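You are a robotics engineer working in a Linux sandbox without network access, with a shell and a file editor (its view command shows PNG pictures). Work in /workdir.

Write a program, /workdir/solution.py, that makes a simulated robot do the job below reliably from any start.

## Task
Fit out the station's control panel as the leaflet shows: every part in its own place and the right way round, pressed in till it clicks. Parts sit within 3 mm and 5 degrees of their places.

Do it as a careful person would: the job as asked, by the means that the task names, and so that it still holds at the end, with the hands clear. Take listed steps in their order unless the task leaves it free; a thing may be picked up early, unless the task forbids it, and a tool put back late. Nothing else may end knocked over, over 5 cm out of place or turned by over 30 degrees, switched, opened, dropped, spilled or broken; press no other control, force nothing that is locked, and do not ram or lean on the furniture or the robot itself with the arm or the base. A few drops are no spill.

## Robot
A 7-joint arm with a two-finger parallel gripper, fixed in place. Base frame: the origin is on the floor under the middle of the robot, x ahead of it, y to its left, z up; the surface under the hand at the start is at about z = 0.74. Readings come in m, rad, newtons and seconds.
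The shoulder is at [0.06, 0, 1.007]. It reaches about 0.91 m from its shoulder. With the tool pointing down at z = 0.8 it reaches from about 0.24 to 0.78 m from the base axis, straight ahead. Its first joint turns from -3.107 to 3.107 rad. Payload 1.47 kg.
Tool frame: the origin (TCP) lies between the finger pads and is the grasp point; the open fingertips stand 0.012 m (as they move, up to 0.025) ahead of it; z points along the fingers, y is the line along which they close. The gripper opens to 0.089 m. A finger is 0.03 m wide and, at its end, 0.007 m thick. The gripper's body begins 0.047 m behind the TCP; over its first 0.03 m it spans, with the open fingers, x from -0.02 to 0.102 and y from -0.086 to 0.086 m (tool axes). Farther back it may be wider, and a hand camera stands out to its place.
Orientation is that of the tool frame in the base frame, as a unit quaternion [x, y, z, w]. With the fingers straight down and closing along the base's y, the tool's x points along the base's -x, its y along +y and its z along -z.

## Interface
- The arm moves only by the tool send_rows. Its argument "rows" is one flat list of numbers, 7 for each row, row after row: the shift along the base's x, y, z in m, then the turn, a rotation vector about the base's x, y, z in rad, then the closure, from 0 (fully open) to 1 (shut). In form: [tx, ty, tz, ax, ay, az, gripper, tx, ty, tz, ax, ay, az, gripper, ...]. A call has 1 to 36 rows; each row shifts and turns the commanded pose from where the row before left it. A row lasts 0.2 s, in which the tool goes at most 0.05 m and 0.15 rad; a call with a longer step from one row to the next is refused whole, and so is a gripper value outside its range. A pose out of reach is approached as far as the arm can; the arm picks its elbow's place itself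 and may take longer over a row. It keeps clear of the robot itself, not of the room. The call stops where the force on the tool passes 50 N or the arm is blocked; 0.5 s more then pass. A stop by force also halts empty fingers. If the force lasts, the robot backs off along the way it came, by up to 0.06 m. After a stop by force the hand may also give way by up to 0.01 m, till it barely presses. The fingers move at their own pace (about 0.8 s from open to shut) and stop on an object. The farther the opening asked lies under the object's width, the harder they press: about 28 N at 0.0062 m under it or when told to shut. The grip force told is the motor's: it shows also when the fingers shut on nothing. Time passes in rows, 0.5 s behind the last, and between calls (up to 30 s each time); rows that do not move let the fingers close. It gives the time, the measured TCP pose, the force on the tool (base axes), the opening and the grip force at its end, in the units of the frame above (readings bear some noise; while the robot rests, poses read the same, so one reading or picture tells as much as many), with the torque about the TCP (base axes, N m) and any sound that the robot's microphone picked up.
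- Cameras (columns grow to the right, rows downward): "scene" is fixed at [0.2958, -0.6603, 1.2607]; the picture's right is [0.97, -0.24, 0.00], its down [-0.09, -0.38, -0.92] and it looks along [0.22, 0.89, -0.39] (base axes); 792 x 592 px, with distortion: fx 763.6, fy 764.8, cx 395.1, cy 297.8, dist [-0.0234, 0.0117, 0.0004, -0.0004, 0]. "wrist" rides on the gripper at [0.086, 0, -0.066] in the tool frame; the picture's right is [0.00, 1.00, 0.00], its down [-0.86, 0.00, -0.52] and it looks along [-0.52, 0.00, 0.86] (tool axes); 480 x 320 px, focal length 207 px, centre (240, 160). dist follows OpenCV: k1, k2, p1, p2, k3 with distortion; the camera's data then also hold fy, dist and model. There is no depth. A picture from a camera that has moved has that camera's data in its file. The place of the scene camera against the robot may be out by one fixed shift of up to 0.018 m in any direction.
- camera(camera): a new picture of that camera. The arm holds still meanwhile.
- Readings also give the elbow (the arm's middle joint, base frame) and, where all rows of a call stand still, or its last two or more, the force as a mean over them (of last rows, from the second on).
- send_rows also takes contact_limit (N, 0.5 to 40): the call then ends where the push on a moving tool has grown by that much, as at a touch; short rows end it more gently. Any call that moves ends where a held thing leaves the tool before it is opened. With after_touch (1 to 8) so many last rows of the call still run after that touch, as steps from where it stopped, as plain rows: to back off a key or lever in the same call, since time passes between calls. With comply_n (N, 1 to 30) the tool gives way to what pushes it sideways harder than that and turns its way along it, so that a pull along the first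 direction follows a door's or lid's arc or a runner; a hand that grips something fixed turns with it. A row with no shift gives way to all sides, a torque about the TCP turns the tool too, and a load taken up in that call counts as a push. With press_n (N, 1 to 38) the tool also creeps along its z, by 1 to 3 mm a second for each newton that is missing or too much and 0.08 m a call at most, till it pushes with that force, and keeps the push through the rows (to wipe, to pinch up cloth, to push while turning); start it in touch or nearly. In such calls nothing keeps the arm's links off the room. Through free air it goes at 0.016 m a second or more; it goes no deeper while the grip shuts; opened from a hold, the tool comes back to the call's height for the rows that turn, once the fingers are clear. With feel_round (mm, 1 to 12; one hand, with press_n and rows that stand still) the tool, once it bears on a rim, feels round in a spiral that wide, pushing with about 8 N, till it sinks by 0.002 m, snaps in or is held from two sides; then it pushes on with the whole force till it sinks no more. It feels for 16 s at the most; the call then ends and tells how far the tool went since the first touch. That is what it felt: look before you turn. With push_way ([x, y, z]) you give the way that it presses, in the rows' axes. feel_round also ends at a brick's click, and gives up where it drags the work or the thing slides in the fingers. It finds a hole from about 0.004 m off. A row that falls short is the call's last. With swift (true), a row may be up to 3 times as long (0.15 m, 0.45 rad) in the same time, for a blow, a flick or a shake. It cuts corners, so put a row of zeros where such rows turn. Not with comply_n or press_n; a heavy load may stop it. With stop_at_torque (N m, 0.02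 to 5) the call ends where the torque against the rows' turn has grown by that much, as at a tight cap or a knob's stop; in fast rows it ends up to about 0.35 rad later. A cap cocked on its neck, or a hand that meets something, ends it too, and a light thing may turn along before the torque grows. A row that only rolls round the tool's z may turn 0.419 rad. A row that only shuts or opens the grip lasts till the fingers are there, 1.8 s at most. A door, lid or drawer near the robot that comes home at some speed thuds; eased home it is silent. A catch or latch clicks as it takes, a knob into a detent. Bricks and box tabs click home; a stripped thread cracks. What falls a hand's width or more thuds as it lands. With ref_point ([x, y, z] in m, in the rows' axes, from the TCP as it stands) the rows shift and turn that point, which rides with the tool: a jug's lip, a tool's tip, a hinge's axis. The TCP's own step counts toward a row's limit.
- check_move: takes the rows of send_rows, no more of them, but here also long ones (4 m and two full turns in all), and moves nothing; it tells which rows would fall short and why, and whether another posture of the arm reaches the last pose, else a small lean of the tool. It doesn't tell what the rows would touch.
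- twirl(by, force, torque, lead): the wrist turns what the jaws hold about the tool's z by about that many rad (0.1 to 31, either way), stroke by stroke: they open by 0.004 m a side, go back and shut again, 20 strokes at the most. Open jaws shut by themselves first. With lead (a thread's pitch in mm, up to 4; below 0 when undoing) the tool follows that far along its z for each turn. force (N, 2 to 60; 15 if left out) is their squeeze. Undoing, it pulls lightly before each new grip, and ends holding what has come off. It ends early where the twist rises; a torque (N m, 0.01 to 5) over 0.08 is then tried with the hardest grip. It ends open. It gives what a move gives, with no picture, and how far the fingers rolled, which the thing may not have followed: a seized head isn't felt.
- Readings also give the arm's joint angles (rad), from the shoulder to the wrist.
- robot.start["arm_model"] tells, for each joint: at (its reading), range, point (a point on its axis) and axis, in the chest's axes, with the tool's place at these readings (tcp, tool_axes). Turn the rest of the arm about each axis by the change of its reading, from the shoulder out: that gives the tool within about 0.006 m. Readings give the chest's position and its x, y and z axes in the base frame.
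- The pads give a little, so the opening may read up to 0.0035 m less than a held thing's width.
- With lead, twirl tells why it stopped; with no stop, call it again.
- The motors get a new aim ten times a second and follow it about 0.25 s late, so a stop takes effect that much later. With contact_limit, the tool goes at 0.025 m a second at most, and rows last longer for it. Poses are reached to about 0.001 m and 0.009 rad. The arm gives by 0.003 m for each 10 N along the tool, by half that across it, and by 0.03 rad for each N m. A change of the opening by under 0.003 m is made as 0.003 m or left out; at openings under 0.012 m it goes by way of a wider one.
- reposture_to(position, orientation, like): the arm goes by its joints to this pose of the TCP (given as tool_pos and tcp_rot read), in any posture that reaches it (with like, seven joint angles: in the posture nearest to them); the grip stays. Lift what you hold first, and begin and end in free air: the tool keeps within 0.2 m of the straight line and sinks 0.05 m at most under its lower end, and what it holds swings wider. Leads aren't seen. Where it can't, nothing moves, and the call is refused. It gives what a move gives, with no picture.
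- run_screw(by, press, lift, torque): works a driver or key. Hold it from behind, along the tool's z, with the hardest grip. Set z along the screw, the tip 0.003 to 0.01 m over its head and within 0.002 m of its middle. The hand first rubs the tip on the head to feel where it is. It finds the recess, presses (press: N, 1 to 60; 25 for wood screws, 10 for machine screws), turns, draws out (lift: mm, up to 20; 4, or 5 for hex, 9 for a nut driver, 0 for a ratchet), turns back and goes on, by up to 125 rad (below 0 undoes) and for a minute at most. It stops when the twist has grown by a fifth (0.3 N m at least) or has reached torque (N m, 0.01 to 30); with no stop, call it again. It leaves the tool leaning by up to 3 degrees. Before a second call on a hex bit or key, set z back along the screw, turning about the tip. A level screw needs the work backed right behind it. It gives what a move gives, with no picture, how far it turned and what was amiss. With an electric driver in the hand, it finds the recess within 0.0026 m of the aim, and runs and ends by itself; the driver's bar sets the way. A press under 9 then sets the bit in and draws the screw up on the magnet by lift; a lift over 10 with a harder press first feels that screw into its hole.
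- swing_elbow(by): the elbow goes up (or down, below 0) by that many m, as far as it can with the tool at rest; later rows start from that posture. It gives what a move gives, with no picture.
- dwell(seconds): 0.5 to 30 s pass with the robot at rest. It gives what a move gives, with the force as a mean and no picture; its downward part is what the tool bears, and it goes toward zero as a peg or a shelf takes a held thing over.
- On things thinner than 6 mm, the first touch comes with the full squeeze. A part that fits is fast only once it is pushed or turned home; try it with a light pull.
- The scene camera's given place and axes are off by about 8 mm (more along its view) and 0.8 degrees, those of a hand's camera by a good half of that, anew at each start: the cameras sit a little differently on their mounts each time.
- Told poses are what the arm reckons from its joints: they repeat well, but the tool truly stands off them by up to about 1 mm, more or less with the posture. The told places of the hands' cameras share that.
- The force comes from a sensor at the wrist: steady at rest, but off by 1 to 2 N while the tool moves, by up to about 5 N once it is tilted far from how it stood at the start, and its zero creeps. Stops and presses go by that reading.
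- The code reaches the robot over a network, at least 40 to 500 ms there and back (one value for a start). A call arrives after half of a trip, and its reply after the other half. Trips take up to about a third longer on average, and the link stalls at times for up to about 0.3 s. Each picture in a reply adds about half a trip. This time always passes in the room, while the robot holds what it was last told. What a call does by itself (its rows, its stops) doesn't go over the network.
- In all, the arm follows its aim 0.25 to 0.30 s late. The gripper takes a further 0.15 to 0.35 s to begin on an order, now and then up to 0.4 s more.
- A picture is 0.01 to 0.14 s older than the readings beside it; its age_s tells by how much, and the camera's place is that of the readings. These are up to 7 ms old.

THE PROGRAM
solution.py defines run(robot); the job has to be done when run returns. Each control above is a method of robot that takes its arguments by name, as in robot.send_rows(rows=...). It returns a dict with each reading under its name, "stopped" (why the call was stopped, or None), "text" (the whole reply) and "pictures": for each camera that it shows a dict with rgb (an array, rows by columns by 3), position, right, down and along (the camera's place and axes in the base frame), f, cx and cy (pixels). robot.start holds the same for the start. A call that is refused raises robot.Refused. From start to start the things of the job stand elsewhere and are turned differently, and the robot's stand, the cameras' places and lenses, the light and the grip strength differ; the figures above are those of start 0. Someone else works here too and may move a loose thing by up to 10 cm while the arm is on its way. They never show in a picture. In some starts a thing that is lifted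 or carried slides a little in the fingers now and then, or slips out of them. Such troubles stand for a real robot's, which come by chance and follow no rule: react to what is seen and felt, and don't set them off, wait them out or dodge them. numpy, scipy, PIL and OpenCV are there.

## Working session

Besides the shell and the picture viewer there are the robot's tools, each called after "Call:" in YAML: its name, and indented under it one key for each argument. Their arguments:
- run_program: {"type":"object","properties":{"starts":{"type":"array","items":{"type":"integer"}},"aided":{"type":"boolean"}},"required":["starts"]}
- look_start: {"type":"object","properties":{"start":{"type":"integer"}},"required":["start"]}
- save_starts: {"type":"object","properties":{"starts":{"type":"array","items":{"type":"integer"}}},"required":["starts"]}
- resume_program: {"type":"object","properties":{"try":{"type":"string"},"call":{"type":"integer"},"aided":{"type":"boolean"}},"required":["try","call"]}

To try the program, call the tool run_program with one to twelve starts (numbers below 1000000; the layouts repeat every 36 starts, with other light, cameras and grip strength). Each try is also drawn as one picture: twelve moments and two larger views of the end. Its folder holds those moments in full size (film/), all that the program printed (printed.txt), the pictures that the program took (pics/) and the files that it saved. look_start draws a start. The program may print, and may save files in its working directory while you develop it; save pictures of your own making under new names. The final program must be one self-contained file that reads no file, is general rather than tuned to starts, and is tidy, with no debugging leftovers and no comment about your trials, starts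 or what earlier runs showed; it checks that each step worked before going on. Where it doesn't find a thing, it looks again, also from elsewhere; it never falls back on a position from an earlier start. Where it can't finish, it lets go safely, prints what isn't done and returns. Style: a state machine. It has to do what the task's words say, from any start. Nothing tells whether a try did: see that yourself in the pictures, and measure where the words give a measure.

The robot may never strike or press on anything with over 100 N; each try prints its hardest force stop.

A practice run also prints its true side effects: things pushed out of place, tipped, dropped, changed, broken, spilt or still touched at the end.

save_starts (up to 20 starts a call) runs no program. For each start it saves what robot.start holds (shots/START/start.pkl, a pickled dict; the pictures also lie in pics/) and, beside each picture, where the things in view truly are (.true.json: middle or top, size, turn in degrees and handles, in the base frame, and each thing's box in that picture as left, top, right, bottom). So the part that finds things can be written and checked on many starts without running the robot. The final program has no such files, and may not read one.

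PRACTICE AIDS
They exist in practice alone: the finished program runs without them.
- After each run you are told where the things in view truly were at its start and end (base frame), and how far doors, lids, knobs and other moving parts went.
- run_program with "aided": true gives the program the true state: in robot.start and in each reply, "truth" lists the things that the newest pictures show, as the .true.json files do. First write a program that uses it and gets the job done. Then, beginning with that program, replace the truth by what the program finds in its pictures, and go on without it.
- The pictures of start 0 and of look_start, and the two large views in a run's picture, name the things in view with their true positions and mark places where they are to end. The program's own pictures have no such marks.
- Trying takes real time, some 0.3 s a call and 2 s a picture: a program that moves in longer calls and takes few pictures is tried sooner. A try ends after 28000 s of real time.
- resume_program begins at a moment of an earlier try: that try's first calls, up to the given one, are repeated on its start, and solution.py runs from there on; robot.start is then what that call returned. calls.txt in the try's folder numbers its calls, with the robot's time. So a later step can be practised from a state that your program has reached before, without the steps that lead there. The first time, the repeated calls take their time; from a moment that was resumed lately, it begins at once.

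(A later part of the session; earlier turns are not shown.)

```bash
cd /workdir && cat src/g_scene.py dev/wrap.py
```

```text
# ---------------------------------------------------------------- the scene

class Part:
    """A part: its seat on the panel or on its host (mm), and how deep it plugs in there.

    A loose part's lie is 'flat' on the bench, 'perched' on or against something, or 'stowed' in its holder.
    """

    def __init__(self, name, colour, shape, seat, depth, host=None):
        self.name, self.colour, self.shape, self.host = name, colour, shape, host
        self.seat, self.depth = pose(None, np.array(seat) * MM), depth * MM
        self.solid = solids(*shape.bounds)
        self.pose = self.last_seen = self.former_pose = None
        self.lie, self.fitted, self.given_up = 'flat', False, False
        self.setbacks = self.misses = 0

    @property
    def middle(self):
        return carry(self.pose, self.shape.middle)

    @property
    def slack(self):
        return ANYHOW if self.lie == 'perched' else ON_BENCH

    def lose(self):
        self.last_seen, self.former_pose, self.pose = self.middle, self.pose, None

    def give_up(self):
        """Leave the part alone from now on; its last known place stays one to keep clear of."""
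        self.given_up = True
        if self.pose is None:
            self.pose = self.former_pose


def leaflet_parts():
    """The parts in the order of the leaflet's steps."""
    modules = [Part(name + ' module', colour, module_shape(width, top, colour, crown), (x, RACK_Y, BAY_FLOOR), 8)
               for (x, width), (name, colour, top, crown) in zip(BAYS, (
                   ('power', 'grey', 56, 'socket'), ('processor', 'coal', 56, 'slot'),
                   ('input', 'green', 56, 'socket'), ('output', 'red', 56, 'socket'),
                   ('analogue', 'blue', 56, 'socket'), ('end', 'white', 36, None)))]
    terminals = [Part(f'terminal block of the {host.name}', colour, terminal_shape(colour), (0, CROWN_Y, 56), 6, host)
                 for host, colour in zip(modules[:1] + modules[2:5], ('amber', 'green', 'red', 'blue'))]
    card = Part('memory card', 'yellow', card_shape(), (0, CROWN_Y, 56), 10.5, modules[1])
    relays = [Part(f'relay {k + 1}', 'orange', relay_shape(), (x, RAIL_Y, RELAY_TOP - 7), 7)
              for k, x in enumerate(RELAY_X)]
    fuses = [Part(colour + ' fuse carrier', colour, fuse_shape(colour), (x, RAIL_Y, FUSE_FLOOR), 7)
             for x, colour in zip(FUSE_X, ('purple', 'yellow', 'white'))]
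    return modules + terminals + [card] + relays + fuses, card


class Scene:
    """What is known of the bench and the things on it."""

    CELL = 0.006

    def __init__(self, shoulder):
        self.parts, self.card = leaflet_parts()
        self.panel_shape, self.holder_shape = panel_shape(), holder_shape(False)
        self.leaflet_block = leaflet_shape(170, 300)
        self.panel = self.leaflet = self.holder = self.bench = None
        self.gain, self.shunned = np.ones(3), []
        self.shoulder = shoulder * (1, 1, 0) + UP * BENCH_Z
        x, y = np.meshgrid(np.arange(-0.4, 0.95, self.CELL), np.arange(-0.95, 0.95, self.CELL), indexing='ij')
        self.grid = self.shoulder + np.stack([x, y, 0 * x], -1)

    @property
    def loose(self):
        return [part for part in self.parts if not part.fitted and not part.given_up]

    @property
    def lost(self):
        return [part for part in self.loose if part.pose is None]

    def seat_of(self, part, panel=None):
        panel = self.panel if panel is None else panel
        return (self.seat_of(part.host, panel) if part.host else panel) @ part.seat

    def things(self, *without):
        out = [(self.panel_shape, self.panel), (self.holder_shape, self.holder)]
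        out += [(part.shape, part.pose) for part in self.parts if part not in without]
        return [(shape, T) for shape, T in out if T is not None]

    def obstacles(self, *without):
        out = [solids(self.shoulder - (0.07, 0.07, 0), self.shoulder + (0.07, 0.07, 0.33))]
        for shape, T in (self.panel_shape, self.panel), (self.holder_shape, self.holder):
            if T is not None:
                out.append(placed(solids(shape.lo[shape.bulky], shape.hi[shape.bulky]), T))
        if self.leaflet is None:
            out.append(placed(solids((-0.45, 0.2, 0), (0.45, 0.6, 0.27)), self.panel))
        else:
            out.append(placed(solids(*self.leaflet_block.bounds), self.leaflet))
        out += [placed(part.solid, part.pose) for part in self.parts if part not in without and part.pose is not None]
        return np.vstack(out)

    def assembly(self, part):
        """The panel with what is fitted to it, with the edges round a part's seat only."""
        boxes = list(self.panel_shape.boxes)
        for other in self.parts:
            if other.fitted:
                boxes += moved_boxes(other.shape.boxes, self.seat_of(other, np.eye(4))[:3, 3] / MM)
        return Shape(boxes).keep_edges_near(self.seat_of(part, np.eye(4))[:3, 3], 0.065)

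    def height_round(self, part):
        """How far the things round a part's seat stand above that seat."""
        seat, boxes = self.seat_of(part), self.obstacles(part)
        column = placed(solids(part.shape.bounds[0], part.shape.bounds[1] + UP * 0.2), seat)
        near = clearance(boxes[:, None], column) < 0.012
        return (boxes[near, 3, 2] + extent(boxes[near])[:, 2]).max() - seat[2, 3]

    def expect(self, views, *without):
        for view in views:
            view.expect(self.things(*without))

    def margin_on_bench(self, points):
        """How far inside the bench's edge the points lie."""
        inward = unit(np.roll(self.bench, -1, 0) - self.bench)[:, ::-1] * (-1, 1)
        return (points[..., :2] @ inward.T - np.sum(self.bench * inward, 1)).min(-1)

    def prepare(self, view):
        """Mask what a view can't show of the bench, and balance its colours by the bench."""
        blind = np.zeros((view.height, view.width), np.uint8)
        for outline, _, _ in view.silhouettes(*view.hand):
            cv2.fillConvexPoly(blind, outline, 1)
        if self.leaflet is not None:
            eye, rays = view.camera[:3, 3], view.rays(view.pixels.reshape(-1, 2))
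            reach = self.leaflet_block.cast(carry(inverse(self.leaflet), eye), rays @ self.leaflet[:3, :3])[0]
            blind |= (np.isfinite(reach) & (eye[2] + np.minimum(reach, 9) * rays[:, 2] > BENCH_Z)).reshape(blind.shape)
        view.blind = ndimage.binary_dilation(blind, iterations=2)
        ground = view.onto(view.pixels, BENCH_Z)
        if self.bench is None:
            x, y, _ = carry(inverse(self.panel), ground).transpose(2, 0, 1)
            sure, view.bare = (np.abs(x) < 0.5) & (np.abs(y + 0.03) < 0.14), np.zeros_like(blind)
        else:
            inside = self.margin_on_bench(ground)
            sure, view.bare = inside > 0.01, np.uint8(inside < 0) * np.uint8(COLOUR_NAMES.index('floor'))
        view.expect(self.things())
        sure &= (view.top == 0) & ~view.blind
        if sure.sum() > 4000:
            self.gain = PALETTE[0] / np.median(view.raw[sure], 0)
        view.balance(self.gain)
        return view

    def map_bench(self, views):
        """The bench's outline: the rectangle round the bench-coloured ground that adjoins the panel."""
        votes = np.zeros(self.grid.shape[:2])
        for view in views:
            pixels, depth = view.project(self.grid)
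            plain = (COLOUR_TABLE[0, view.code] > BEST_COLOUR[view.code] - 0.5) & (view.image.mean(2) > 75)
            verdict = np.where(view.blind, 0, np.where(plain, 1, -0.5)).astype(np.float32)
            votes += sample(verdict, pixels) * view.shows(pixels) * (depth > 0.02)
        labels, _ = ndimage.label(ndimage.binary_opening(votes > 0, iterations=5))
        close = np.linalg.norm(self.grid - self.panel[:3, 3], axis=2) < 0.25
        chosen = np.flatnonzero(np.bincount(labels[close])[1:] > 60) + 1
        points = self.grid[np.isin(labels, chosen)][:, :2].astype(np.float32)
        self.bench = cv2.convexHull(cv2.boxPoints(cv2.minAreaRect(points)))[:, 0].astype(float)

    def review(self, views, *without):
        """Forget the places of loose parts which these views show not to be there."""
        for part in self.loose:
            if part.pose is None or part in without:
                continue
            near = [view for view in showing(views, part.middle, 4)
                    if np.linalg.norm(view.camera[:3, 3] - part.middle) < 0.4]
            if near:
                self.expect(near, part)
                total, seen = weigh(near, part.shape, part.pose, n=30)
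                doubtful = seen[0] > 0.5 * part.shape.size.prod() / part.shape.size.max() and total[0] < 0
                if doubtful and fit_part(near, part.shape, part.pose, self.things(part), part.slack).share < 0.6:
                    note('missing', part.name, total[0] / seen[0])
                    part.lose()

    def refit(self, views, part):
        """Measure a loose part anew.  Tells whether it is still there."""
        self.expect(views, part)
        blockers = self.things(part)
        if part.lie == 'stowed':
            shape, on_holder = holder_shape(True), pose(None, UP * CARD_FLOOR * MM)
            self.holder, share = fit_edges(views, shape, self.holder, ON_BENCH, (4, 2.5, 1.5), blockers[:1])
            fit = Fit(self.holder @ on_holder, judge(views, part.shape, self.holder @ on_holder)[0], share)
        elif part.lie == 'perched':
            fit = settle(views, part.shape, part.pose, blockers, ANYHOW)
        else:
            fit = recognise(views, part.shape, part.pose, blockers)
        note('refit', part.name, part.lie, gap_between(fit.pose, part.pose), upper_side(fit.pose), fit.match, fit.share)
        if convincing(fit.match, fit.share) or confirms(fit, part.pose):
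            self.record(views, part, fit.pose, part.lie)
        else:
            part.lose()
        return part.pose is not None

    def record(self, views, part, T, lie):
        if part is self.card and lie != 'stowed':
            T = print_uppermost(showing(views, carry(T, part.shape.middle), 3), part.shape, T)
        part.pose, part.lie = T, lie

    def hunt(self, views, shape, colour, sides):
        """Resting poses of a shape that explain what the known things leave unexplained, the best first."""
        self.expect(views)
        fixed, own = self.obstacles(), solids(*shape.bounds)
        points = self.grid + UP * 0.7 * shape.size.min()
        on_panel = np.all(np.abs(carry(inverse(self.panel), points)[..., :2]) < self.panel_shape.size[:2] / 2, -1)
        allowed = ~on_panel & (self.margin_on_bench(points) > -0.012)
        shifts, found = level_grid(0.3 * shape.size.max(), 7), []
        for seed in hints(views, colour, points, allowed, shape.size.min() / 4 / self.CELL, 6):
            near = showing(views, seed, 3)
            poses = [resting(shape, up, yaw, seed) for up in sides for yaw in np.radians(np.arange(0, 360, 18))]
            for T in best_of(near, shape, poses, shifts, keep=len(sides) + 1, n=12):
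                T = climb(near, shape, T, 0.003, 0.15)
                match, weight = judge(near, shape, T)
                if (match > 1.0 and self.margin_on_bench(carry(T, shape.middle)) > -0.005
                        and clearance(placed(own, T[None]), fixed)[0] > -0.008):
                    found.append((weight, T))
        return [T for _, T in sorted(found, key=lambda f: -f[0])]

    def find_flat(self, views, part, sides):
        """The best convincing fit of a part that rests on the bench with one of these sides up, or None."""
        fits = []
        for T in self.hunt(views, part.shape, part.colour, sides)[:len(sides) + 2]:
            near = showing(views, carry(T, part.shape.middle), 4)
            if near and not any(fit.share > CLEAR_SHARE for fit in fits):
                fit = recognise(near, part.shape, T, self.things())
                note('flat?', part.name, fit.pose[:3, 3], upper_side(fit.pose), fit.match, fit.share)
                fits += [fit] * bool(convincing(fit.match, fit.share))
        return max(fits, key=lambda fit: fit.share + 0.1 * (fit is fits[0]), default=None)

    def heights(self, points):
        """How high the known things stand over these points of the bench."""
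        eye, out = points.mean((0, 1)) + UP * 50, np.zeros(points.shape[:2])
        for shape, T in self.things():
            reach = shape.cast(carry(inverse(T), eye), (points - eye).reshape(-1, 3) @ T[:3, :3])[0]
            out = np.maximum(out, 50 * (1 - reach.reshape(out.shape)))
        return out

    def find_perched(self, views, part, spot):
        """The best convincing fit of a part that lies on or against something near a spot, or None."""
        shape, fixed, fits = part.shape, self.obstacles(), []
        space = np.moveaxis(np.mgrid[-0.2:0.2:self.CELL, -0.2:0.2:self.CELL, 0:0.18:self.CELL], 0, -1)
        under, z = self.heights(spot + space[:, :, 0]), space[..., 2]
        round_about = ndimage.maximum_filter(under, 1 + int(shape.size.max() / self.CELL))
        allowed = (z > under[..., None] - self.CELL / 2) & (z < round_about[..., None] + shape.size.max())
        allowed &= self.margin_on_bench(spot + space[:, :, :1]) > 0
        self.expect(views)
        spread = np.median(shape.size) / 4 / self.CELL
        for seed in hints(views, part.colour, spot + space, allowed, spread, 3, witnesses=2):
            near = showing(views, seed, 4)
            if len(near) > 1 and not any(fit.share > CLEAR_SHARE for fit in fits):
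                fit = tumble(near, shape, seed, self.things())
                own = placed(solids(shape.lo[shape.bulky], shape.hi[shape.bulky]), fit.pose)
                support = min(clearance(own[None], fixed)[0], lowest(own) - BENCH_Z)
                note('perched?', part.name, seed, carry(fit.pose, shape.middle), fit.pose[2, :3], fit.match, fit.share, support)
                fits += [fit] * bool(convincing(fit.match, fit.share) and -0.005 < support < 0.007)
        return max(fits, key=lambda fit: fit.share, default=None)

    def locate(self, views, sides, spot=None):
        """Look for the lost parts, the large ones first: with these sides up, or lying anyhow round a spot."""
        for part in sorted(self.lost, key=lambda part: -part.shape.size.max()):
            if part is self.card and (self.find_in_holder(views) or self.holder is None):
                continue
            flat = self.find_flat(views, part, sides)
            if flat:
                doubtful, spot_for_it = flat.share < CLEAR_SHARE, flat.pose[:3, 3] * (1, 1, 0) + UP * BENCH_Z
            else:
                doubtful, spot_for_it = part.last_seen is not None or part is self.loose[0], spot
            perched = spot is not None and doubtful and self.find_perched(views, part, spot_for_it)
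            if perched and (not flat or perched.share > flat.share + 0.12):
                self.record(views, part, perched.pose, 'perched')
            elif flat:
                self.record(views, part, flat.pose, 'flat')

    def find_in_holder(self, views):
        """Look for the card in its holder, and tell whether it is there."""
        shape, known, self.holder = holder_shape(True), self.holder, None
        for T in self.hunt(views, shape, self.card.colour, (UP,)) if known is None else [known]:
            near = showing(views, T[:3, 3], 4)
            self.expect(near)
            T, share = fit_edges(near, shape, T, ON_BENCH, (3, 2, 1.5), self.things())
            if T[:3, 0] @ self.panel[:3, 0] < 0:
                T = T @ pose(turn(UP * np.pi))
            card = T @ pose(None, UP * CARD_FLOOR * MM)
            note('holder', T[:3, 3], share, judge(near, shape, T), judge(near, self.card.shape, card))
            if convincing(min(judge(near, shape, T)[0], judge(near, self.card.shape, card)[0]), share):
                known, self.card.pose, self.card.lie = T, card, 'stowed'
                break
        self.holder = known
        return self.card.pose is not None


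# ================= development harness
import pickle as _pk, time as _tm, traceback as _tb, base64 as _b64
_out=open('out.txt','w'); _log=open('log.pkl','wb'); _N=[_FIRST]; _T0=_tm.time(); _CLK=[0]
def _f(x):
    if isinstance(x,(float,np.floating)): return f'{x:.4g}' if abs(x)<0.1 else f'{x:.2f}'
    if isinstance(x,(tuple,list,np.ndarray)): return '['+' '.join(_f(y) if not isinstance(y,(float,np.floating)) else f'{round(float(y),3):g}' for y in x)+']'
    return str(x)
def note(*a): print('   ',*map(_f,a),file=_out,flush=True)
def _snap(job):
    s=job.scene; P=s.parts
    return dict(parts=[{k:v for k,v in vars(p).items() if k not in('shape','host','solid','seat','depth','name','colour')} for p in P],
        scene={k:getattr(s,k) for k in('panel','leaflet','holder','bench','gain','shunned')},mount=job.hand.mount.copy(),closure=job.hand.closure,aim=job.hand.aim,
        job={k:v for k,v in vars(job).items() if k not in('hand','arm','scene','planner','views','move')},
        move=job.move and (P.index(job.move.part),tuple(job.move.grasp),job.move.place),reply={k:v for k,v in job.hand.reply.items() if k not in('pictures','truth')})
def _restore(job,d):
    job.scene.card.lie='stowed'
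    for p,v in zip(job.scene.parts,d['parts']): vars(p).update(v)
    vars(job.scene).update(d['scene']); job.hand.mount[:]=d['mount']; job.hand.closure=d['closure']; vars(job).update(d['job']); job.hand.reply=d['reply']; job.hand.aim=d['aim']
    if d['move']: job.move=Move(job.scene.parts[d['move'][0]],Grasp(*d['move'][1]),d['move'][2])
def mark(job,state):
    _NOW[:]=job,state.__name__
    print(f'#{_N[0]} {state.__name__} t={_CLK[0]:.0f} real={_tm.time()-_T0:.0f}',file=_out,flush=True)
    _pk.dump(('state',_N[0],state.__name__,_snap(job)),_log); _log.flush()
    if _STOP and state.__name__=='choose' and sum(p.fitted for p in job.scene.parts)>=_STOP: raise SystemExit
_NOW=[None,None]; _follow=Hand.follow
def _follow_or_drop(self,legs,**o):
    job,state=_NOW; k=job.move and job.scene.parts.index(job.move.part)
    if job.held is not None and state=='align' and k in _DROPS and not o and len(legs)>1 and len(legs[-2][0])>3:
        chain=legs[-2][0]; rng=np.random.default_rng([k,_SEED,int(1e4*abs(job.scene.panel[0,3]))])
        at=np.array([carry(inverse(job.scene.panel)@T@job.held,job.move.part.shape.middle) for T in chain])
        over=np.flatnonzero((np.abs(at[:,0])<0.165)&(np.abs(at[:,1])<0.115)) if _DROPS[k]=='p' else np.arange(1,3)
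        n=max(1,rng.choice(over))
        if _DROPS.pop(k)=='p' and rng.random()>_CHANCE: return _follow(self,legs,**o)
        _follow(self,legs[:-2]+[(chain[:n],0.035)])
        self.set_opening(job.move.grasp.width+0.01); self.send([np.r_[0,0,0,rng.normal(0,0.04,3).clip(-.08,.08)]]*3)
        note('TEST DROP',job.move.part.name,at[n-1]); raise Fault('test drop')
    return _follow(self,legs,**o)
Hand.follow=_follow_or_drop
class _Rob:
    def __init__(s,r): s.r=r; s.start=r.start; s.Refused=r.Refused; s.job=None
    def __getattr__(s,name):
        def f(**k):
            _N[0]+=1; r=getattr(s.r,name)(**k); _CLK[0]=r.get('clock',_CLK[0])
            if name=='camera':
                _pk.dump(('pic',_N[0],r['pictures'],_snap(s.job),r.get('truth')),_log); _log.flush()
            else: _pk.dump(('call',_N[0],name,k,{a:b for a,b in r.items() if a not in('pictures','truth')}),_log)
            if r.get('heard') and r['heard']!='snap': note('SOUND',r['heard'])
            return r
        return f
def run(robot):
    rob=_Rob(robot); snap=_RESUME and _pk.loads(_b64.b64decode(_RESUME))
    if snap: rob.start=snap['start']
    _pk.dump(('start',0,{k:v for k,v in rob.start.items() if k!='pictures'}),_log)
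    job=rob.job=Job(rob); state='find_panel'
    if snap: _restore(job,snap); state=snap['state']
    try: job.run(getattr(job,state))
    except SystemExit: pass
    except Exception: print(_tb.format_exc(),file=_out,flush=True); raise
    finally: _log.flush()
```

```bash
cd /workdir && DROPS="0p 1p 2p 3p 4p 5p 6p 7p 8p 9p 10b 11p 12p 13p 14p 15p 16p 17p" CHANCE=0.3 SEED=1 python dev/build.py dev && cat dev/drops.py dev/sum.py && cat src/d_find.py
```

```text
from dv import *
import re
TN={0:'power module',1:'processor module',2:'input module',3:'output module',4:'analogue module',5:'end module',6:'orange terminal block',7:'green terminal block',8:'red terminal block',9:'blue terminal block',10:'memory card',15:'purple fuse carrier'}
SH='pow pro inp out ana end tP tI tO tA card r1 r2 r3 r4 fP fY fW'.split()
def drops(run):
    R=recs(run); S=[r for r in R if r[0]=='state']; out=[]
    for i,s in enumerate(S):
        if s[2]=='search' and S[i-1][2]=='recover' and S[i-1][3]['job']['held'] is not None and s[3]['job']['held'] is None:
            k=s[3]['move'][0]; tr=None
            for r in R:
                if r[0]=='pic' and s[1]<r[1]<=S[i+1][1] and len(r)>4 and r[4] and tr is None:
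                    c=[t for t in r[4] if t['name']==TN.get(k,'plug-in relay' if 11<=k<=14 else '')]
                    known=[carry(p['pose'],np.array([0,0,0.022])) for p in s[3]['parts'][11:15] if p['pose'] is not None]
                    c=[t for t in c if not 11<=k<=14 or min([np.linalg.norm(q-t['centre']) for q in known]+[1])>0.012]
                    if c: tr=c[0]
            out.append((i,s[1],k,tr))
    return S,out
if __name__=='__main__':
  for d in sorted(glob.glob(f'runs/{sys.argv[1]}*')):
    run=os.path.basename(d); S,D=drops(run)
    for i,n,k,tr in D:
        P=S[i][3]['scene']['panel']; p=S[i+1][3]['parts'][k]; sh=leaflet_parts()[0][k].shape
        t='?' if tr is None else f"{np.round(1000*carry(inverse(P),np.array(tr['centre']))).astype(int)} tilt {tr.get('tilt')}"
        f='NOT FOUND' if p['pose'] is None else p['lie']+('' if tr is None else f" err {1000*np.linalg.norm(carry(p['pose'],sh.middle)-tr['centre']):.0f}")
        seq=''
        for s in S[i+1:]:
            q=s[3]['parts'][k]
            if q['fitted']: seq+=' OK'; break
            if q['given_up']: seq+=' GIVEN UP'; break
            if s[2]=='search' and any(j[0]>i and S[j[0]] is s and j[2]==k for j in D): seq+=' (drop)'; break
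            seq+={'choose':'','inspect':'i','take':'t','set_down':'d','align':'a','plug':'p','release':'','search':'S','recover':'!','put_away':'w','try_pull':'u','finish':'F'}[s[2]]
        print(run[4:],n,SH[k],t,f,f'{(S[i+1][1]-n)//2}v',seq)
"""one token per state, with faults spelled out"""
import sys,glob,re
for run in sys.argv[1:]:
  for f in sorted(glob.glob(f'/workdir/runs/{run}*/out.txt')):
    L=open(f).read().split('\n'); out=[]; cur=None
    for l in L:
        m=re.match(r'#(\d+) (\w+)',l)
        if m:
            n,s=m.groups(); call=n
            t={'choose':'','inspect':'i','take':'t','set_down':'s','align':'a','plug':'p','release':'R'}.get(s,f' <{s}{n}>'); out.append(t)
        elif l.startswith('    move '):
            nm=l[9:].split(' [')[0].replace('terminal block of the ','t.').replace(' module','').replace(' fuse carrier','').replace(' ','')[:7]
            if nm!=cur: out.insert(len(out)-1,f' |{nm}#{call}:'); cur=nm
        elif 'FAULT' in l: out.append('!'+l.split('(',1)[1][1:34]+'!')
        elif l.startswith('    feel'): out.append('f')
        elif l.startswith('    missing'): out.append('{miss '+l[12:][-22:]+'}')
        elif 'SOUND' in l: out.append('{'+l[10:]+'}')
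        elif 'Traceback' in l or 'Error' in l: out.append(l)
    print(f.split('/')[-2],''.join(out),[l for l in L if l.startswith('#')][-1],'\n')


# ---------------------------------------------------------------- finding things

def match_panel(view, shape):
    """Match the panel's top view against a picture at every heading, then fit its edges."""
    cell, height = 0.005, 0.025
    x, y = np.meshgrid(np.arange(-0.17, 0.171, cell), np.arange(-0.12, 0.121, cell))
    reach, which, _ = shape.cast(UP * 5, np.c_[x.ravel(), y.ravel(), np.full(x.size, height - 5)])
    template = PALETTE[np.where(np.isfinite(reach), shape.colour[which], 0)].reshape(*x.shape, 3)
    template = cv2.GaussianBlur(template, (0, 0), 1.0)
    middle = view.onto(view.centre, BENCH_Z + height)
    x, y = np.meshgrid(*[np.arange(-0.55, 0.551, cell)] * 2)
    grid = np.stack([x, y, 0 * x], -1)
    image, best = cv2.GaussianBlur(view.raw, (0, 0), 1.5), (-1.0, None)
    for yaw in np.radians(np.arange(0, 360, 3)):
        T = pose(turn(UP * yaw), middle)
        match = cv2.matchTemplate(sample(image, view.project(carry(T, grid))[0]), template, cv2.TM_CCOEFF_NORMED)
        _, score, _, (column, row) = cv2.minMaxLoc(match)
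        if score > best[0]:
            at = grid[row + template.shape[0] // 2, column + template.shape[1] // 2]
            best = score, T @ pose(None, at - UP * height)
    T, _ = fit_edges([view], shape, best[1], (0.02, 0.02, 1e-6, 1e-6, 1e-6, 0.1), (4, 3, 2, 1.5))
    return T, best[0]


def weigh(views, shape, T, shifts=np.zeros((1, 3)), n=16):
    """The evidence for a shape at a pose, moved by each of the shifts, and how much of it is seen.

    Both are areas summed over the views, so their ratio runs from -PROOF to PROOF.
    """
    total, seen = np.zeros(len(shifts)), np.full(len(shifts), 1e-9)
    for view in views:
        points, colours, area = shape.seen_from(carry(inverse(T), view.camera[:3, 3]), n)
        if len(points):
            proof, shown = view.evidence(carry(T, points) + shifts[:, None], colours)
            total, seen = total + area * proof.mean(1), seen + area * shown.mean(1)
    return total, seen


def resting(shape, up, yaw, at):
    """The pose of a shape on the bench with its axis up pointing upward and its middle over at."""
    other = np.roll(np.abs(up), 1)
    R = turn(UP * yaw) @ np.array([other, np.cross(up, other), up])
    return pose(R, np.array([at[0], at[1], BENCH_Z + np.abs(up) @ shape.size / 2]) - R @ shape.middle)


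def upper_side(T):
    """The shape's own axis that points most nearly upward."""
    k = np.argmax(np.abs(T[2, :3]))
    return np.eye(3)[k] * np.sign(T[2, k])


def spun(shape, T, rotvec):
    return nudged(T, np.r_[0, 0, 0, rotvec], carry(T, shape.middle))


def level_grid(reach, count):
    line = np.linspace(-reach, reach, count)
    return np.array([(x, y, 0) for x in line for y in line])


def best_of(views, shape, poses, shifts, keep=1, n=16, by_pixels=False):
    """The poses, each at its best shift, that have the most evidence; by_pixels suits unknown heights."""
    found, eyes = [], np.array([view.camera[:3, 3] for view in views])
    for T in poses:
        total = weigh(views, shape, T, shifts, n)[0]
        if by_pixels:
            total /= np.square(carry(T, shape.middle) + shifts[:, None] - eyes).sum((1, 2))
        found.append((total.max(), shifted(T, shifts[total.argmax()])))
    return [T for _, T in sorted(found, key=lambda f: -f[0])[:keep]]


def climb(views, shape, T, reach, angle, rounds=3):
    """Slide and spin a thing on the bench to where its evidence peaks."""
    for k in range(rounds):
        poses = [spun(shape, T, UP * a * angle / 2 ** k) for a in (0, -1, 1)]
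        T = best_of(views, shape, poses, level_grid(reach / 2 ** k, 5), n=26)[0]
    return T


def showing(views, point, count):
    """The views that show a point best."""
    merit = []
    for view in views:
        pixel, depth = view.project(point)
        clear = depth > 0.03 and view.shows(pixel, 8) and not view.blind[int(pixel[1]), int(pixel[0])]
        merit.append(clear / np.linalg.norm(point - view.camera[:3, 3]))
    return [views[i] for i in np.argsort(merit)[::-1][:count] if merit[i] > 0]


def hints(views, colour, points, allowed, spread, count, witnesses=1):
    """Places among the allowed ones of a grid where the views show a colour that nothing known explains."""
    total, seen = np.zeros((2, np.count_nonzero(allowed)))
    for view in views:
        proof, shown = view.evidence(points[allowed], COLOUR_NAMES.index(colour))
        total, seen = total + np.maximum(proof, 0), seen + shown
    mean = np.zeros(allowed.shape)
    mean[allowed] = total / np.maximum(seen, witnesses)
    mean = ndimage.gaussian_filter(mean, spread, mode='constant')
    peaks = (mean == ndimage.maximum_filter(mean, 5)) & (mean > 0.4)
    return points[peaks][np.argsort(-mean[peaks])[:count]]


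def find_leaflet(views, panel):
    """The pose of the leaflet, which leans behind the panel, or None."""
    strip, sheet = leaflet_shape(FILM, 110), leaflet_shape(FILM, 297)
    lean = turn(-EX * LEAFLET_LEAN)
    poses = [panel @ pose(turn(UP * a) @ lean, (0, 0.22, 0.005)) for a in np.radians(np.arange(-40, 41, 4))]
    T = climb(views, strip, best_of(views, strip, poses, level_grid(0.2, 27), n=20)[0], 0.012, 0.04)
    fits = [fit_edges(views, sheet, shifted(T, T[:3, 0] * along), (0.02, 0.02, 1e-5, 1e-5, 1e-5, 0.05), (8, 5, 3, 2))
            for along in (0, -0.02, 0.02, -0.04, 0.04)]
    T, share = max(fits, key=lambda fit: fit[1])
    return T if share > 0.45 else None


ON_BENCH = (0.004, 0.004, 0.0003, 0.002, 0.002, 0.15)
ANYHOW = (0.002, 0.002, 0.002, 0.08, 0.08, 0.08)
ATTITUDES = Rotation.random(600, random_state=0).as_matrix()
HALF_TURNS = np.vstack([np.zeros(3), np.pi * np.eye(3)])


def judge(views, shape, T):
    """The mean evidence over what is seen of a shape, and the evidence for each view."""
    total, seen = weigh(views, shape, T, n=44)
    return float(total[0] / seen[0]), float(total[0] / max(len(views), 1))


Fit = namedtuple('Fit', 'pose match share')
CLEAR_SHARE = 0.72


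def fit_part(views, shape, T, blockers, slack):
    T, share = fit_edges(views, shape, T, slack, (4, 2.5, 1.5), blockers)
    return Fit(T, judge(views, shape, T)[0], share)


def settle(views, shape, T, blockers, slack=ON_BENCH):
    """Fit a thing each of the four ways round that fill the same box; in doubt, the given way wins."""
    fits = [fit_part(views, shape, spun(shape, T, T[:3, :3] @ half_turn), blockers, slack) for half_turn in HALF_TURNS]
    note('   ways', [round(f.share, 2) for f in fits]) if len(views) == 1 and max(f.share for f in fits[1:]) > fits[0].share else None
    return max(fits, key=lambda fit: fit.share + 0.1 * fit.match + 0.05 * (fit is fits[0])
               + 0.04 * (fit.pose[2, :3] @ T[2, :3] > 0))


def convincing(match, share):
    return (match > 1.0 and share > 0.4 and match + 2 * share > 2.3) or (match > 0.3 and share > CLEAR_SHARE)


def confirms(fit, T):
    """Whether a fit bears out an expected pose; that takes less than finding a thing anew."""
    distance, angle = gap_between(fit.pose, T)
    return distance < 0.004 and angle < 0.15 and fit.match > -0.7 and fit.share > 0.55


def recognise(views, shape, T, blockers):
    """Settle a thing; where the fit is doubtful, also try it slid about and spun by quarter turns."""
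    fits = [settle(views, shape, T, blockers)]
    for quarter in 0, 2, 1, 3:
        if fits[-1].share > CLEAR_SHARE:
            break
        S = climb(views, shape, spun(shape, T, UP * quarter * np.pi / 2), 0.009, 0.15, rounds=4)
        fits.append(settle(views, shape, S, blockers))
    return max(fits, key=lambda fit: fit.share + 0.15 * min(fit.match - fits[0].match, 0.5) + 0.08 * (fit is fits[0]))


def tumble(views, shape, middle, blockers):
    """Fit a thing that may lie at any height and tilt, with its middle near a point."""
    cube, turns = np.indices((3, 3, 3)).reshape(3, -1).T - 1.0, np.vstack([np.zeros(3), np.eye(3), -np.eye(3)])

    def improved(T, rotvecs, reach):
        return best_of(views, shape, [spun(shape, T, r) for r in rotvecs], cube * reach, n=24, by_pixels=True)[0]

    poses, fits = [pose(R, middle - R @ shape.middle) for R in ATTITUDES], []
    for T in best_of(views, shape, poses, cube * 0.15 * shape.size.max(), keep=6, n=13, by_pixels=True):
        T = improved(T, HALF_TURNS @ T[:3, :3].T, 0.004)
        for scale in 1, 1, 1, 0.6, 0.4, 0.25:
            T = improved(T, turns * 0.17 * scale, 0.003 * scale)
        fits.append(fit_part(views, shape, T, blockers, ANYHOW))
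    return settle(views, shape, max(fits, key=lambda fit: fit.share + 0.15 * fit.match).pose, blockers, ANYHOW)


def print_uppermost(views, shape, T):
    """A card's pose, turned end for end if the views show its print at the bottom end."""
    band = np.array([[(x, 0, z) for x in np.arange(-8, 8.1, 0.5)] for z in np.arange(4, 11, 0.5)]) * MM
    inks = np.zeros(2)
    for view, k in itertools.product(views, range(2)):
        points = carry(T, shape.middle + band * (1, -1)[k])
        if abs(unit(points[0, 0] - view.camera[:3, 3]) @ T[:3, 1]) > 0.4:
            shade = sample(view.image, view.project(points)[0])[..., 0]
            inks[k] += np.percentile(shade, 75) - np.percentile(shade, 10)
    note('ink', inks)
    return spun(shape, T, T[:3, 1] * np.pi) if inks[1] > 1.3 * inks[0] else T


IN_HAND = (0.0003, 0.0002, 0.002, 0.005, 0.04, 0.005)


def find_slide(view, shape, held):
    """A held thing's new pose in the tool frame if the picture shows that it has slid, else None."""
    T, closing = view.tool @ held, view.tool[:3, 1]
    level = unit(np.cross(closing, UP))
    axes = np.array([level, closing, np.cross(level, closing)]).T

    def fit(S):
        return fit_edges([view], shape, S, IN_HAND, (4, 2.5, 1.5, 1.5), on_bench=False, axes=axes)

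    def near(S, reach, angle, count):
        poses = [spun(shape, S, closing * a) for a in np.linspace(-angle, angle, count)]
        return poses, level_grid(reach, count) @ axes[:, [0, 2, 1]].T

    fits = [fit(shifted(T, -UP * by)) for by in (0, 0.004, 0.008)]
    if max(share for _, share in fits) < 0.65:
        for S in best_of([view], shape, *near(T, 0.032, 1.1, 17), keep=6, n=24):
            fits.append(fit(best_of([view], shape, *near(S, 0.003, 0.08, 5), n=30)[0]))
    S, share = max(fits, key=lambda f: f[1] + 0.1 * (f is fits[0]))
    points = Outline(view, shape, S).points
    note('grip?', [round(f[1], 2) for f in fits]) if share < 0.48 else None
    if share < 0.48 or not len(points):
        return None
    moved = np.linalg.norm(view.project(carry(S, points))[0] - view.project(carry(T, points))[0], axis=1).mean()
    note('grip', moved, 1000 * (carry(S, shape.middle) - carry(T, shape.middle)) @ axes, np.degrees(turn_of(S[:3, :3] @ T[:3, :3].T) @ closing), [round(f[1], 2) for f in fits], 'SLID' * bool(moved > 2.2))
    return inverse(view.tool) @ S if moved > 2.2 else None
```

Call:
run_program:
  starts: [40,43,47,49,54,56]
  aided: true

```text
start 40: the program ran to its end; ended at 1723 s after 820 calls; force stops 0; side effects: none; picture: runs/021_start40/film.png
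truly, at the start (base frame, m): power module middle [0.21, 0.382, 0.761], turned -137.0 degrees; processor module middle [0.082, 0.643, 0.761], turned 45.0 degrees; input module middle [0.513, 0.552, 0.754], turned 53.0 degrees; output module middle [0.138, 0.495, 0.754], turned -153.0 degrees; analogue module middle [0.299, 0.284, 0.754], turned -130.0 degrees; end module middle [0.232, 0.635, 0.752], turned -36.0 degrees; orange terminal block middle [0.587, 0.262, 0.748], turned -40.0 degrees; green terminal block middle [0.77, 0.251, 0.748], turned -42.0 degrees; red terminal block middle [0.435, 0.164, 0.748], turned -157.0 degrees; blue terminal block middle [0.647, 0.121, 0.748], turned 127.0 degrees; memory card middle [0.385, 0.244, 0.76], turned -45.0 degrees; plug-in relay middle [0.551, 0.141, 0.751], turned 42.0 degrees; plug-in relay middle [0.731, 0.282, 0.751], turned -155.0 degrees; plug-in relay middle [0.471, 0.223, 0.751], turned -155.0 degrees; plug-in relay middle [0.647, 0.196, 0.751], turned 46.0 degrees; purple fuse carrier middle [0.348, 0.327, 0.747], turned 36.0 degrees
truly, at the end (base frame, m): power module middle [0.399, 0.516, 0.797], turned -45.0 degrees; processor module middle [0.43, 0.485, 0.799], turned -45.0 degrees; input module middle [0.456, 0.459, 0.796], turned -45.0 degrees; output module middle [0.477, 0.438, 0.796], turned -45.0 degrees; analogue module middle [0.499, 0.416, 0.796], turned -45.0 degrees; end module middle [0.518, 0.397, 0.783], turned -45.0 degrees; orange terminal block middle [0.402, 0.519, 0.834], turned -45.0 degrees; green terminal block middle [0.46, 0.462, 0.834], turned -45.0 degrees; red terminal block middle [0.481, 0.441, 0.834], turned -45.0 degrees; blue terminal block middle [0.502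, 0.42, 0.834], turned -45.0 degrees; memory card middle [0.433, 0.489, 0.837], turned 135.0 degrees; plug-in relay middle [0.332, 0.445, 0.792], turned -45.0 degrees; plug-in relay middle [0.302, 0.474, 0.792], turned -45.0 degrees; plug-in relay middle [0.361, 0.415, 0.792], turned -45.0 degrees; plug-in relay middle [0.391, 0.385, 0.792], turned -45.0 degrees; purple fuse carrier middle [0.428, 0.348, 0.781], turned -45.0 degrees
The panel is fitted out.

start 43: the program ran to its end; ended at 2129 s after 900 calls; force stops 0; side effects: none; picture: runs/021_start43/film.png
truly, at the start (base frame, m): power module middle [0.188, 0.68, 0.761], turned -101.0 degrees; processor module middle [0.197, 0.409, 0.761], turned 122.0 degrees; input module middle [0.299, 0.723, 0.754], turned 20.0 degrees; output module middle [0.298, 0.515, 0.754], turned -42.0 degrees; analogue module middle [0.272, 0.337, 0.754], turned 176.0 degrees; end module middle [0.226, 0.494, 0.752], turned 55.0 degrees; orange terminal block middle [0.378, 0.263, 0.748], turned -56.0 degrees; green terminal block middle [0.473, 0.123, 0.748], turned -57.0 degrees; red terminal block middle [0.608, 0.008, 0.748], turned 65.0 degrees; blue terminal block middle [0.701, 0.179, 0.748], turned -9.0 degrees; memory card middle [0.421, 0.209, 0.76], turned -45.0 degrees; plug-in relay middle [0.727, 0.282, 0.751], turned -51.0 degrees; plug-in relay middle [0.577, 0.135, 0.751], turned -89.0 degrees; plug-in relay middle [0.356, 0.186, 0.751], turned 118.0 degrees; plug-in relay middle [0.684, 0.045, 0.751], turned 15.0 degrees; purple fuse carrier middle [0.748, 0.014, 0.747], turned -16.0 degrees
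truly, at the end (base frame, m): power module middle [0.434, 0.481, 0.797], turned -45.0 degrees; processor module middle [0.466, 0.45, 0.799], turned -45.0 degrees; input module middle [0.492, 0.423, 0.796], turned -45.0 degrees; output module middle [0.513, 0.402, 0.796], turned -45.0 degrees; analogue module middle [0.534, 0.381, 0.796], turned -45.0 degrees; end module middle [0.554, 0.361, 0.784], turned -45.0 degrees; orange terminal block middle [0.438, 0.484, 0.834], turned -45.0 degrees; green terminal block middle [0.495, 0.427, 0.834], turned -45.0 degrees; red terminal block middle [0.516, 0.406, 0.834], turned -45.0 degrees; blue terminal block middle [0.537, 0.384, 0.834], turned -45.0 degrees; memory card middle [0.469, 0.454, 0.837], turned 135.0 degrees; plug-in relay middle [0.337, 0.439, 0.792], turned -45.0 degrees; plug-in relay middle [0.426, 0.35, 0.792], turned -45.0 degrees; plug-in relay middle [0.088, 0.645, 0.754], turned 105.0 degrees; plug-in relay middle [0.496, 0.351, 0.766], turned 25.0 degrees; purple fuse carrier middle [0.463, 0.313, 0.781], turned -45.0 degrees
Not fitted: relay 2, relay 3

start 47: the program ran to its end; ended at 2312 s after 1023 calls; force stops 0; side effects: none; picture: runs/021_start47/film.png
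truly, at the start (base frame, m): power module middle [0.272, 0.529, 0.761], turned -65.0 degrees; processor module middle [0.178, 0.631, 0.761], turned -100.0 degrees; input module middle [0.187, 0.452, 0.754], turned 104.0 degrees; output module middle [0.256, 0.29, 0.754], turned -175.0 degrees; analogue module middle [0.333, 0.233, 0.754], turned -91.0 degrees; end module middle [0.114, 0.396, 0.752], turned -93.0 degrees; orange terminal block middle [0.633, 0.076, 0.748], turned -159.0 degrees; green terminal block middle [0.699, 0.213, 0.748], turned -95.0 degrees; red terminal block middle [0.726, 0.084, 0.748], turned -76.0 degrees; blue terminal block middle [0.853, -0.013, 0.748], turned 41.0 degrees; memory card middle [0.456, 0.102, 0.76], turned -45.0 degrees; plug-in relay middle [0.432, 0.175, 0.751], turned 160.0 degrees; plug-in relay middle [0.593, 0.032, 0.751], turned -148.0 degrees; plug-in relay middle [0.468, 0.005, 0.751], turned -168.0 degrees; plug-in relay middle [0.512, 0.058, 0.751], turned 48.0 degrees; purple fuse carrier middle [0.844, 0.124, 0.747], turned -76.0 degrees
truly, at the end (base frame, m): power module middle [0.47, 0.375, 0.796], turned -45.0 degrees; processor module middle [0.501, 0.344, 0.799], turned -45.0 degrees; input module middle [0.527, 0.317, 0.796], turned -45.0 degrees; output module middle [0.548, 0.296, 0.796], turned -45.0 degrees; analogue module middle [0.569, 0.275, 0.796], turned -45.0 degrees; end module middle [0.589, 0.255, 0.784], turned -45.0 degrees; orange terminal block middle [0.473, 0.378, 0.834], turned -45.0 degrees; green terminal block middle [0.53, 0.321, 0.834], turned -45.0 degrees; red terminal block middle [0.552, 0.3, 0.834], turned -45.0 degrees; blue terminal block middle [0.573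, 0.278, 0.834], turned -45.0 degrees; memory card middle [0.463, 0.119, 0.749], turned -45.0 degrees; plug-in relay middle [0.373, 0.333, 0.792], turned -45.0 degrees; plug-in relay middle [0.462, 0.244, 0.792], turned -45.0 degrees; plug-in relay middle [0.432, 0.273, 0.792], turned -45.0 degrees; plug-in relay middle [0.402, 0.303, 0.792], turned -45.0 degrees; purple fuse carrier middle [0.498, 0.207, 0.781], turned 136.0 degrees
Not fitted: memory card

start 49: the program ran to its end; ended at 1881 s after 853 calls; force stops 0; side effects: none; picture: runs/021_start49/film.png
truly, at the start (base frame, m): power module middle [0.406, 0.571, 0.761], turned 148.0 degrees; processor module middle [0.202, 0.321, 0.761], turned -50.0 degrees; input module middle [0.073, 0.483, 0.754], turned -23.0 degrees; output module middle [0.163, 0.431, 0.754], turned 69.0 degrees; analogue module middle [0.532, 0.45, 0.754], turned -47.0 degrees; end module middle [0.117, 0.612, 0.752], turned -41.0 degrees; orange terminal block middle [0.619, 0.347, 0.748], turned -146.0 degrees; green terminal block middle [0.375, 0.216, 0.748], turned -158.0 degrees; red terminal block middle [0.573, 0.128, 0.748], turned -143.0 degrees; blue terminal block middle [0.626, -0.088, 0.748], turned -161.0 degrees; memory card middle [0.421, 0.138, 0.76], turned -45.0 degrees; plug-in relay middle [0.31, 0.251, 0.751], turned -64.0 degrees; plug-in relay middle [0.712, 0.059, 0.751], turned -35.0 degrees; plug-in relay middle [0.554, 0.046, 0.751], turned 75.0 degrees; plug-in relay middle [0.749, -0.007, 0.751], turned 63.0 degrees; purple fuse carrier middle [0.626, 0.151, 0.747], turned 157.0 degrees
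truly, at the end (base frame, m): power module middle [0.434, 0.41, 0.797], turned -45.0 degrees; processor module middle [0.465, 0.379, 0.799], turned -45.0 degrees; input module middle [0.491, 0.353, 0.797], turned -45.0 degrees; output module middle [0.513, 0.332, 0.796], turned -45.0 degrees; analogue module middle [0.534, 0.31, 0.796], turned -45.0 degrees; end module middle [0.554, 0.291, 0.783], turned -45.0 degrees; orange terminal block middle [0.438, 0.413, 0.834], turned -45.0 degrees; green terminal block middle [0.495, 0.356, 0.834], turned -45.0 degrees; red terminal block middle [0.516, 0.335, 0.834], turned -45.0 degrees; blue terminal block middle [0.537, 0.314, 0.834], turned -45.0 degrees; memory card middle [0.469, 0.383, 0.837], turned 135.0 degrees; plug-in relay middle [0.337, 0.368, 0.792], turned -45.0 degrees; plug-in relay middle [0.426, 0.279, 0.792], turned -45.0 degrees; plug-in relay middle [0.367, 0.339, 0.792], turned -45.0 degrees; plug-in relay middle [0.397, 0.309, 0.792], turned -45.0 degrees; purple fuse carrier middle [0.463, 0.242, 0.781], turned -45.0 degrees
The panel is fitted out.

start 54: the program ran to its end; ended at 1800 s after 836 calls; force stops 0; side effects: none; picture: runs/021_start54/film.png
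truly, at the start (base frame, m): power module middle [0.352, 0.32, 0.761], turned -143.0 degrees; processor module middle [0.443, 0.314, 0.761], turned -94.0 degrees; input module middle [0.394, 0.446, 0.754], turned -154.0 degrees; output module middle [0.375, 0.223, 0.754], turned -126.0 degrees; analogue module middle [0.604, 0.373, 0.754], turned 110.0 degrees; end module middle [0.369, 0.125, 0.752], turned 98.0 degrees; orange terminal block middle [0.47, -0.246, 0.748], turned -168.0 degrees; green terminal block middle [0.313, -0.219, 0.748], turned -179.0 degrees; red terminal block middle [0.471, -0.37, 0.748], turned 70.0 degrees; blue terminal block middle [0.585, -0.234, 0.748], turned -146.0 degrees; memory card middle [0.345, -0.05, 0.76], turned -90.0 degrees; plug-in relay middle [0.388, -0.263, 0.751], turned -134.0 degrees; plug-in relay middle [0.351, -0.416, 0.751], turned 155.0 degrees; plug-in relay middle [0.528, -0.156, 0.751], turned 143.0 degrees; plug-in relay middle [0.648, -0.32, 0.751], turned -29.0 degrees; purple fuse carrier middle [0.653, -0.381, 0.747], turned -130.0 degrees
truly, at the end (base frame, m): power module middle [0.547, 0.133, 0.796], turned -90.0 degrees; processor module middle [0.547, 0.089, 0.799], turned -90.0 degrees; input module middle [0.547, 0.052, 0.796], turned -90.0 degrees; output module middle [0.547, 0.022, 0.796], turned -90.0 degrees; analogue module middle [0.547, -0.008, 0.796], turned -90.0 degrees; end module middle [0.547, -0.036, 0.784], turned -90.0 degrees; orange terminal block middle [0.552, 0.133, 0.834], turned -90.0 degrees; green terminal block middle [0.552, 0.052, 0.834], turned -90.0 degrees; red terminal block middle [0.552, 0.022, 0.834], turned -90.0 degrees; blue terminal block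 middle [0.552, -0.008, 0.834], turned -90.0 degrees; memory card middle [0.552, 0.089, 0.837], turned -90.0 degrees; plug-in relay middle [0.449, 0.046, 0.792], turned -90.0 degrees; plug-in relay middle [0.449, 0.13, 0.792], turned -90.0 degrees; plug-in relay middle [0.449, 0.088, 0.792], turned -90.0 degrees; plug-in relay middle [0.449, 0.172, 0.792], turned -90.0 degrees; purple fuse carrier middle [0.449, -0.006, 0.781], turned -90.0 degrees
The panel is fitted out.

start 56: the program ran to its end; ended at 2150 s after 1006 calls; force stops 0; side effects: none; picture: runs/021_start56/film.png
truly, at the start (base frame, m): power module middle [0.297, 0.441, 0.761], turned 71.0 degrees; processor module middle [0.204, 0.554, 0.761], turned -55.0 degrees; input module middle [0.373, 0.688, 0.754], turned -50.0 degrees; output module middle [0.205, 0.343, 0.754], turned 95.0 degrees; analogue module middle [0.343, 0.214, 0.754], turned 106.0 degrees; end module middle [0.21, 0.653, 0.752], turned -144.0 degrees; orange terminal block middle [0.631, 0.229, 0.748], turned 8.0 degrees; green terminal block middle [0.563, 0.031, 0.748], turned -121.0 degrees; red terminal block middle [0.553, 0.154, 0.748], turned -147.0 degrees; blue terminal block middle [0.627, -0.041, 0.748], turned -81.0 degrees; memory card middle [0.421, 0.138, 0.76], turned -45.0 degrees; plug-in relay middle [0.787, 0.181, 0.751], turned -171.0 degrees; plug-in relay middle [0.688, 0.267, 0.751], turned -38.0 degrees; plug-in relay middle [0.672, 0.171, 0.751], turned 159.0 degrees; plug-in relay middle [0.727, 0.216, 0.751], turned 47.0 degrees; purple fuse carrier middle [0.495, 0.083, 0.747], turned 80.0 degrees
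truly, at the end (base frame, m): power module middle [0.434, 0.41, 0.797], turned -45.0 degrees; processor module middle [0.465, 0.379, 0.799], turned -45.0 degrees; input module middle [0.491, 0.353, 0.797], turned -45.0 degrees; output module middle [0.513, 0.332, 0.796], turned -45.0 degrees; analogue module middle [0.534, 0.31, 0.796], turned -45.0 degrees; end module middle [0.554, 0.29, 0.784], turned -45.0 degrees; orange terminal block middle [0.438, 0.413, 0.834], turned -45.0 degrees; green terminal block middle [0.495, 0.356, 0.834], turned -45.0 degrees; red terminal block middle [0.516, 0.335, 0.834], turned -45.0 degrees; blue terminal block middle [0.537, 0.314, 0.834], turned -45.0 degrees; memory card middle [0.469, 0.383, 0.837], turned 135.0 degrees; plug-in relay middle [0.426, 0.279, 0.792], turned -45.0 degrees; plug-in relay middle [0.397, 0.309, 0.792], turned -45.0 degrees; plug-in relay middle [0.337, 0.368, 0.792], turned -45.0 degrees; plug-in relay middle [0.367, 0.339, 0.792], turned -45.0 degrees; purple fuse carrier middle [0.463, 0.242, 0.781], turned -45.0 degrees
The panel is fitted out.
```

```bash
cd /workdir && python dev/drops.py 021; cat dev/seg.sh dev/pic.py
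```

```text
start40 128 inp [-62  -8  38] tilt 90 perched err 1 3v itdiitditap OK
start40 229 ana [178 208  15] tilt 90 flat err 0 3v iitditditap OK
start40 375 tI [ 331 -129   13] tilt 180 flat err 1 3v itdiiiitditap OK
#!/bin/bash
# seg.sh RUN FROM TO
awk -v a=$2 -v b=$3 '/^#/{n=substr($1,2)+0} n>=a&&n<b' /workdir/runs/$1/out.txt | grep -v ' choose t=' | sed -E 's/ real=[0-9]+//; s/^ +/ /; s/([0-9]\.[0-9][0-9])[0-9]/\1/g' | cut -c1-220
from dv import *
# pic.py [-c CROP] run:call ...
A=sys.argv[1:]; crop=None; sc=2; cols=2
if A[0]=='-c': crop=int(A[1]); sc=3; cols=3; A=A[2:]
ims=[]
for a in A:
    run,n=a.split(':'); job,v=at(run,int(n)); p=job.move.part
    T=v.tool@job.held if job.held is not None else p.pose
    im=draw(v,[] if T is None else [(p.shape,T)],sc,crop); cv2.putText(im,a,(4,16),0,0.6,(0,255,255),1); ims.append(im)
mont(ims,'v/a.png',cols,1 if crop else 0.7)Traceback (most recent call last):
  File "/workdir/dev/drops.py", line 31, in <module>
    seq+={'choose':'','inspect':'i','take':'t','set_down':'d','align':'a','plug':'p','release':'','search':'S','recover':'!','put_away':'w','try_pull':'u','finish':'F'}[s[2]]
         ~~~~~~~~~~~~~~~~~~~~~~~~~~~~~~~~~~~~~~~~~~~~~~~~~~~~~~~~~~~~~~~~~~~~~~~~~~~~~~~~~~~~~~~~~~~~~~~~~~~~~~~~~~~~~~~~~~~~~~~~~~~~~~~~~~~~~~~~~~~~~~~~~~~~~~~~~~~~~~~^^^^^^
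KeyError: 'read_card'
```

```bash
cd /workdir && sed -i "s/'finish':'F'}/'finish':'F','read_card':'C'}/" dev/drops.py && python dev/drops.py 021
```

```text
start40 128 inp [-62  -8  38] tilt 90 perched err 1 3v itdiitditap OK
start40 229 ana [178 208  15] tilt 90 flat err 0 3v iitditditap OK
start40 375 tI [ 331 -129   13] tilt 180 flat err 1 3v itdiiiitditap OK
start40 494 card [  87 -130    2] tilt 90 flat err 1 5v Citditditap OK
start43 151 out [-71 -19  39] tilt 56 perched err 0 3v itditditap OK
start43 216 ana [ 27  31 120] tilt 0 perched err 1 3v itditap OK
start43 411 tA [ 206 -100   13] tilt 180 flat err 0 3v iSitditditap OK
start43 474 card [  88 -131    2] tilt 90 flat err 1 6v Citditditap OK
start43 607 r2 [-74  -4  27] tilt 90 perched err 3 3v itd!wd!wd!wdwdiit!Siit!Siit!S GIVEN UP
start43 721 r3 [ 52 -10  27] tilt 90 perched err 2 5v iSiSiSiS GIVEN UP
start47 139 inp [-243  -75   15] tilt 90 flat err 1 3v itditap OK
start47 336 tI [227 211   9] tilt 90 flat err 1 3v iitditditap OK
start47 440 tA [169   2  16] tilt 90 flat err 7 3v itdiSiSitdiitditap OK
start47 529 card [  93 -147   10] tilt 61 perched err 2 5v CitditdSSSS GIVEN UP
start47 720 r3 [ -5 -16  37] tilt 138 perched err 1 5v itdiitditditap OK
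start47 828 r4 [ 36 -52  43] tilt 62 perched err 1 4v itditditap OK
start47 910 fP [188 -38   8] tilt 90 flat err 0 3v itditap OK
start49 86 pro [-362   96   21] tilt 90 flat err 1 3v itditap OK
start49 198 out [77 -6 38] tilt 90 perched err 2 3v itdiitditap OK
start49 477 card [  59 -146   12] tilt 90 flat err 1 5v Citditap OK
start49 656 r4 [241 -25  11] tilt 90 flat err 1 3v itditap OK
start49 811 fW ? perched 5v itditap OK
start54 63 pow [-194  -31   25] tilt 90 flat err 1 3v itditditap OK
start54 190 out [-194    2   14] tilt 90 flat err 1 3v itditap OK
start54 280 end [-332   10   18] tilt 180 flat err 2 3v itdiiSitditap OK
start54 471 card [  88 -145   16] tilt 0 flat err 2 3v Citap OK
start54 535 r1 [  83 -220   21] tilt 175 flat err 3 3v itditditap OK
start56 219 ana [-266 -101   14] tilt 90 flat err 1 3v itditap OK
start56 292 end [-216  -54   12] tilt 90 flat err 1 5v itditap OK
start56 369 tP [-292   23    8] tilt 90 flat err 1 3v itditditap OK
start56 476 tO [41 44 95] tilt 82 perched err 3 3v iitdiitditap OK
start56 562 card [  95 -131    1] tilt 90 flat err 0 5v Citditditap OK
start56 735 r3 [212  96  14] tilt 90 flat err 1 3v iitditap OK
start56 811 r4 [214  43  11] tilt 90 flat err 1 3v iitditap OK
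start56 954 fW ? flat 3v itditditap OK
```

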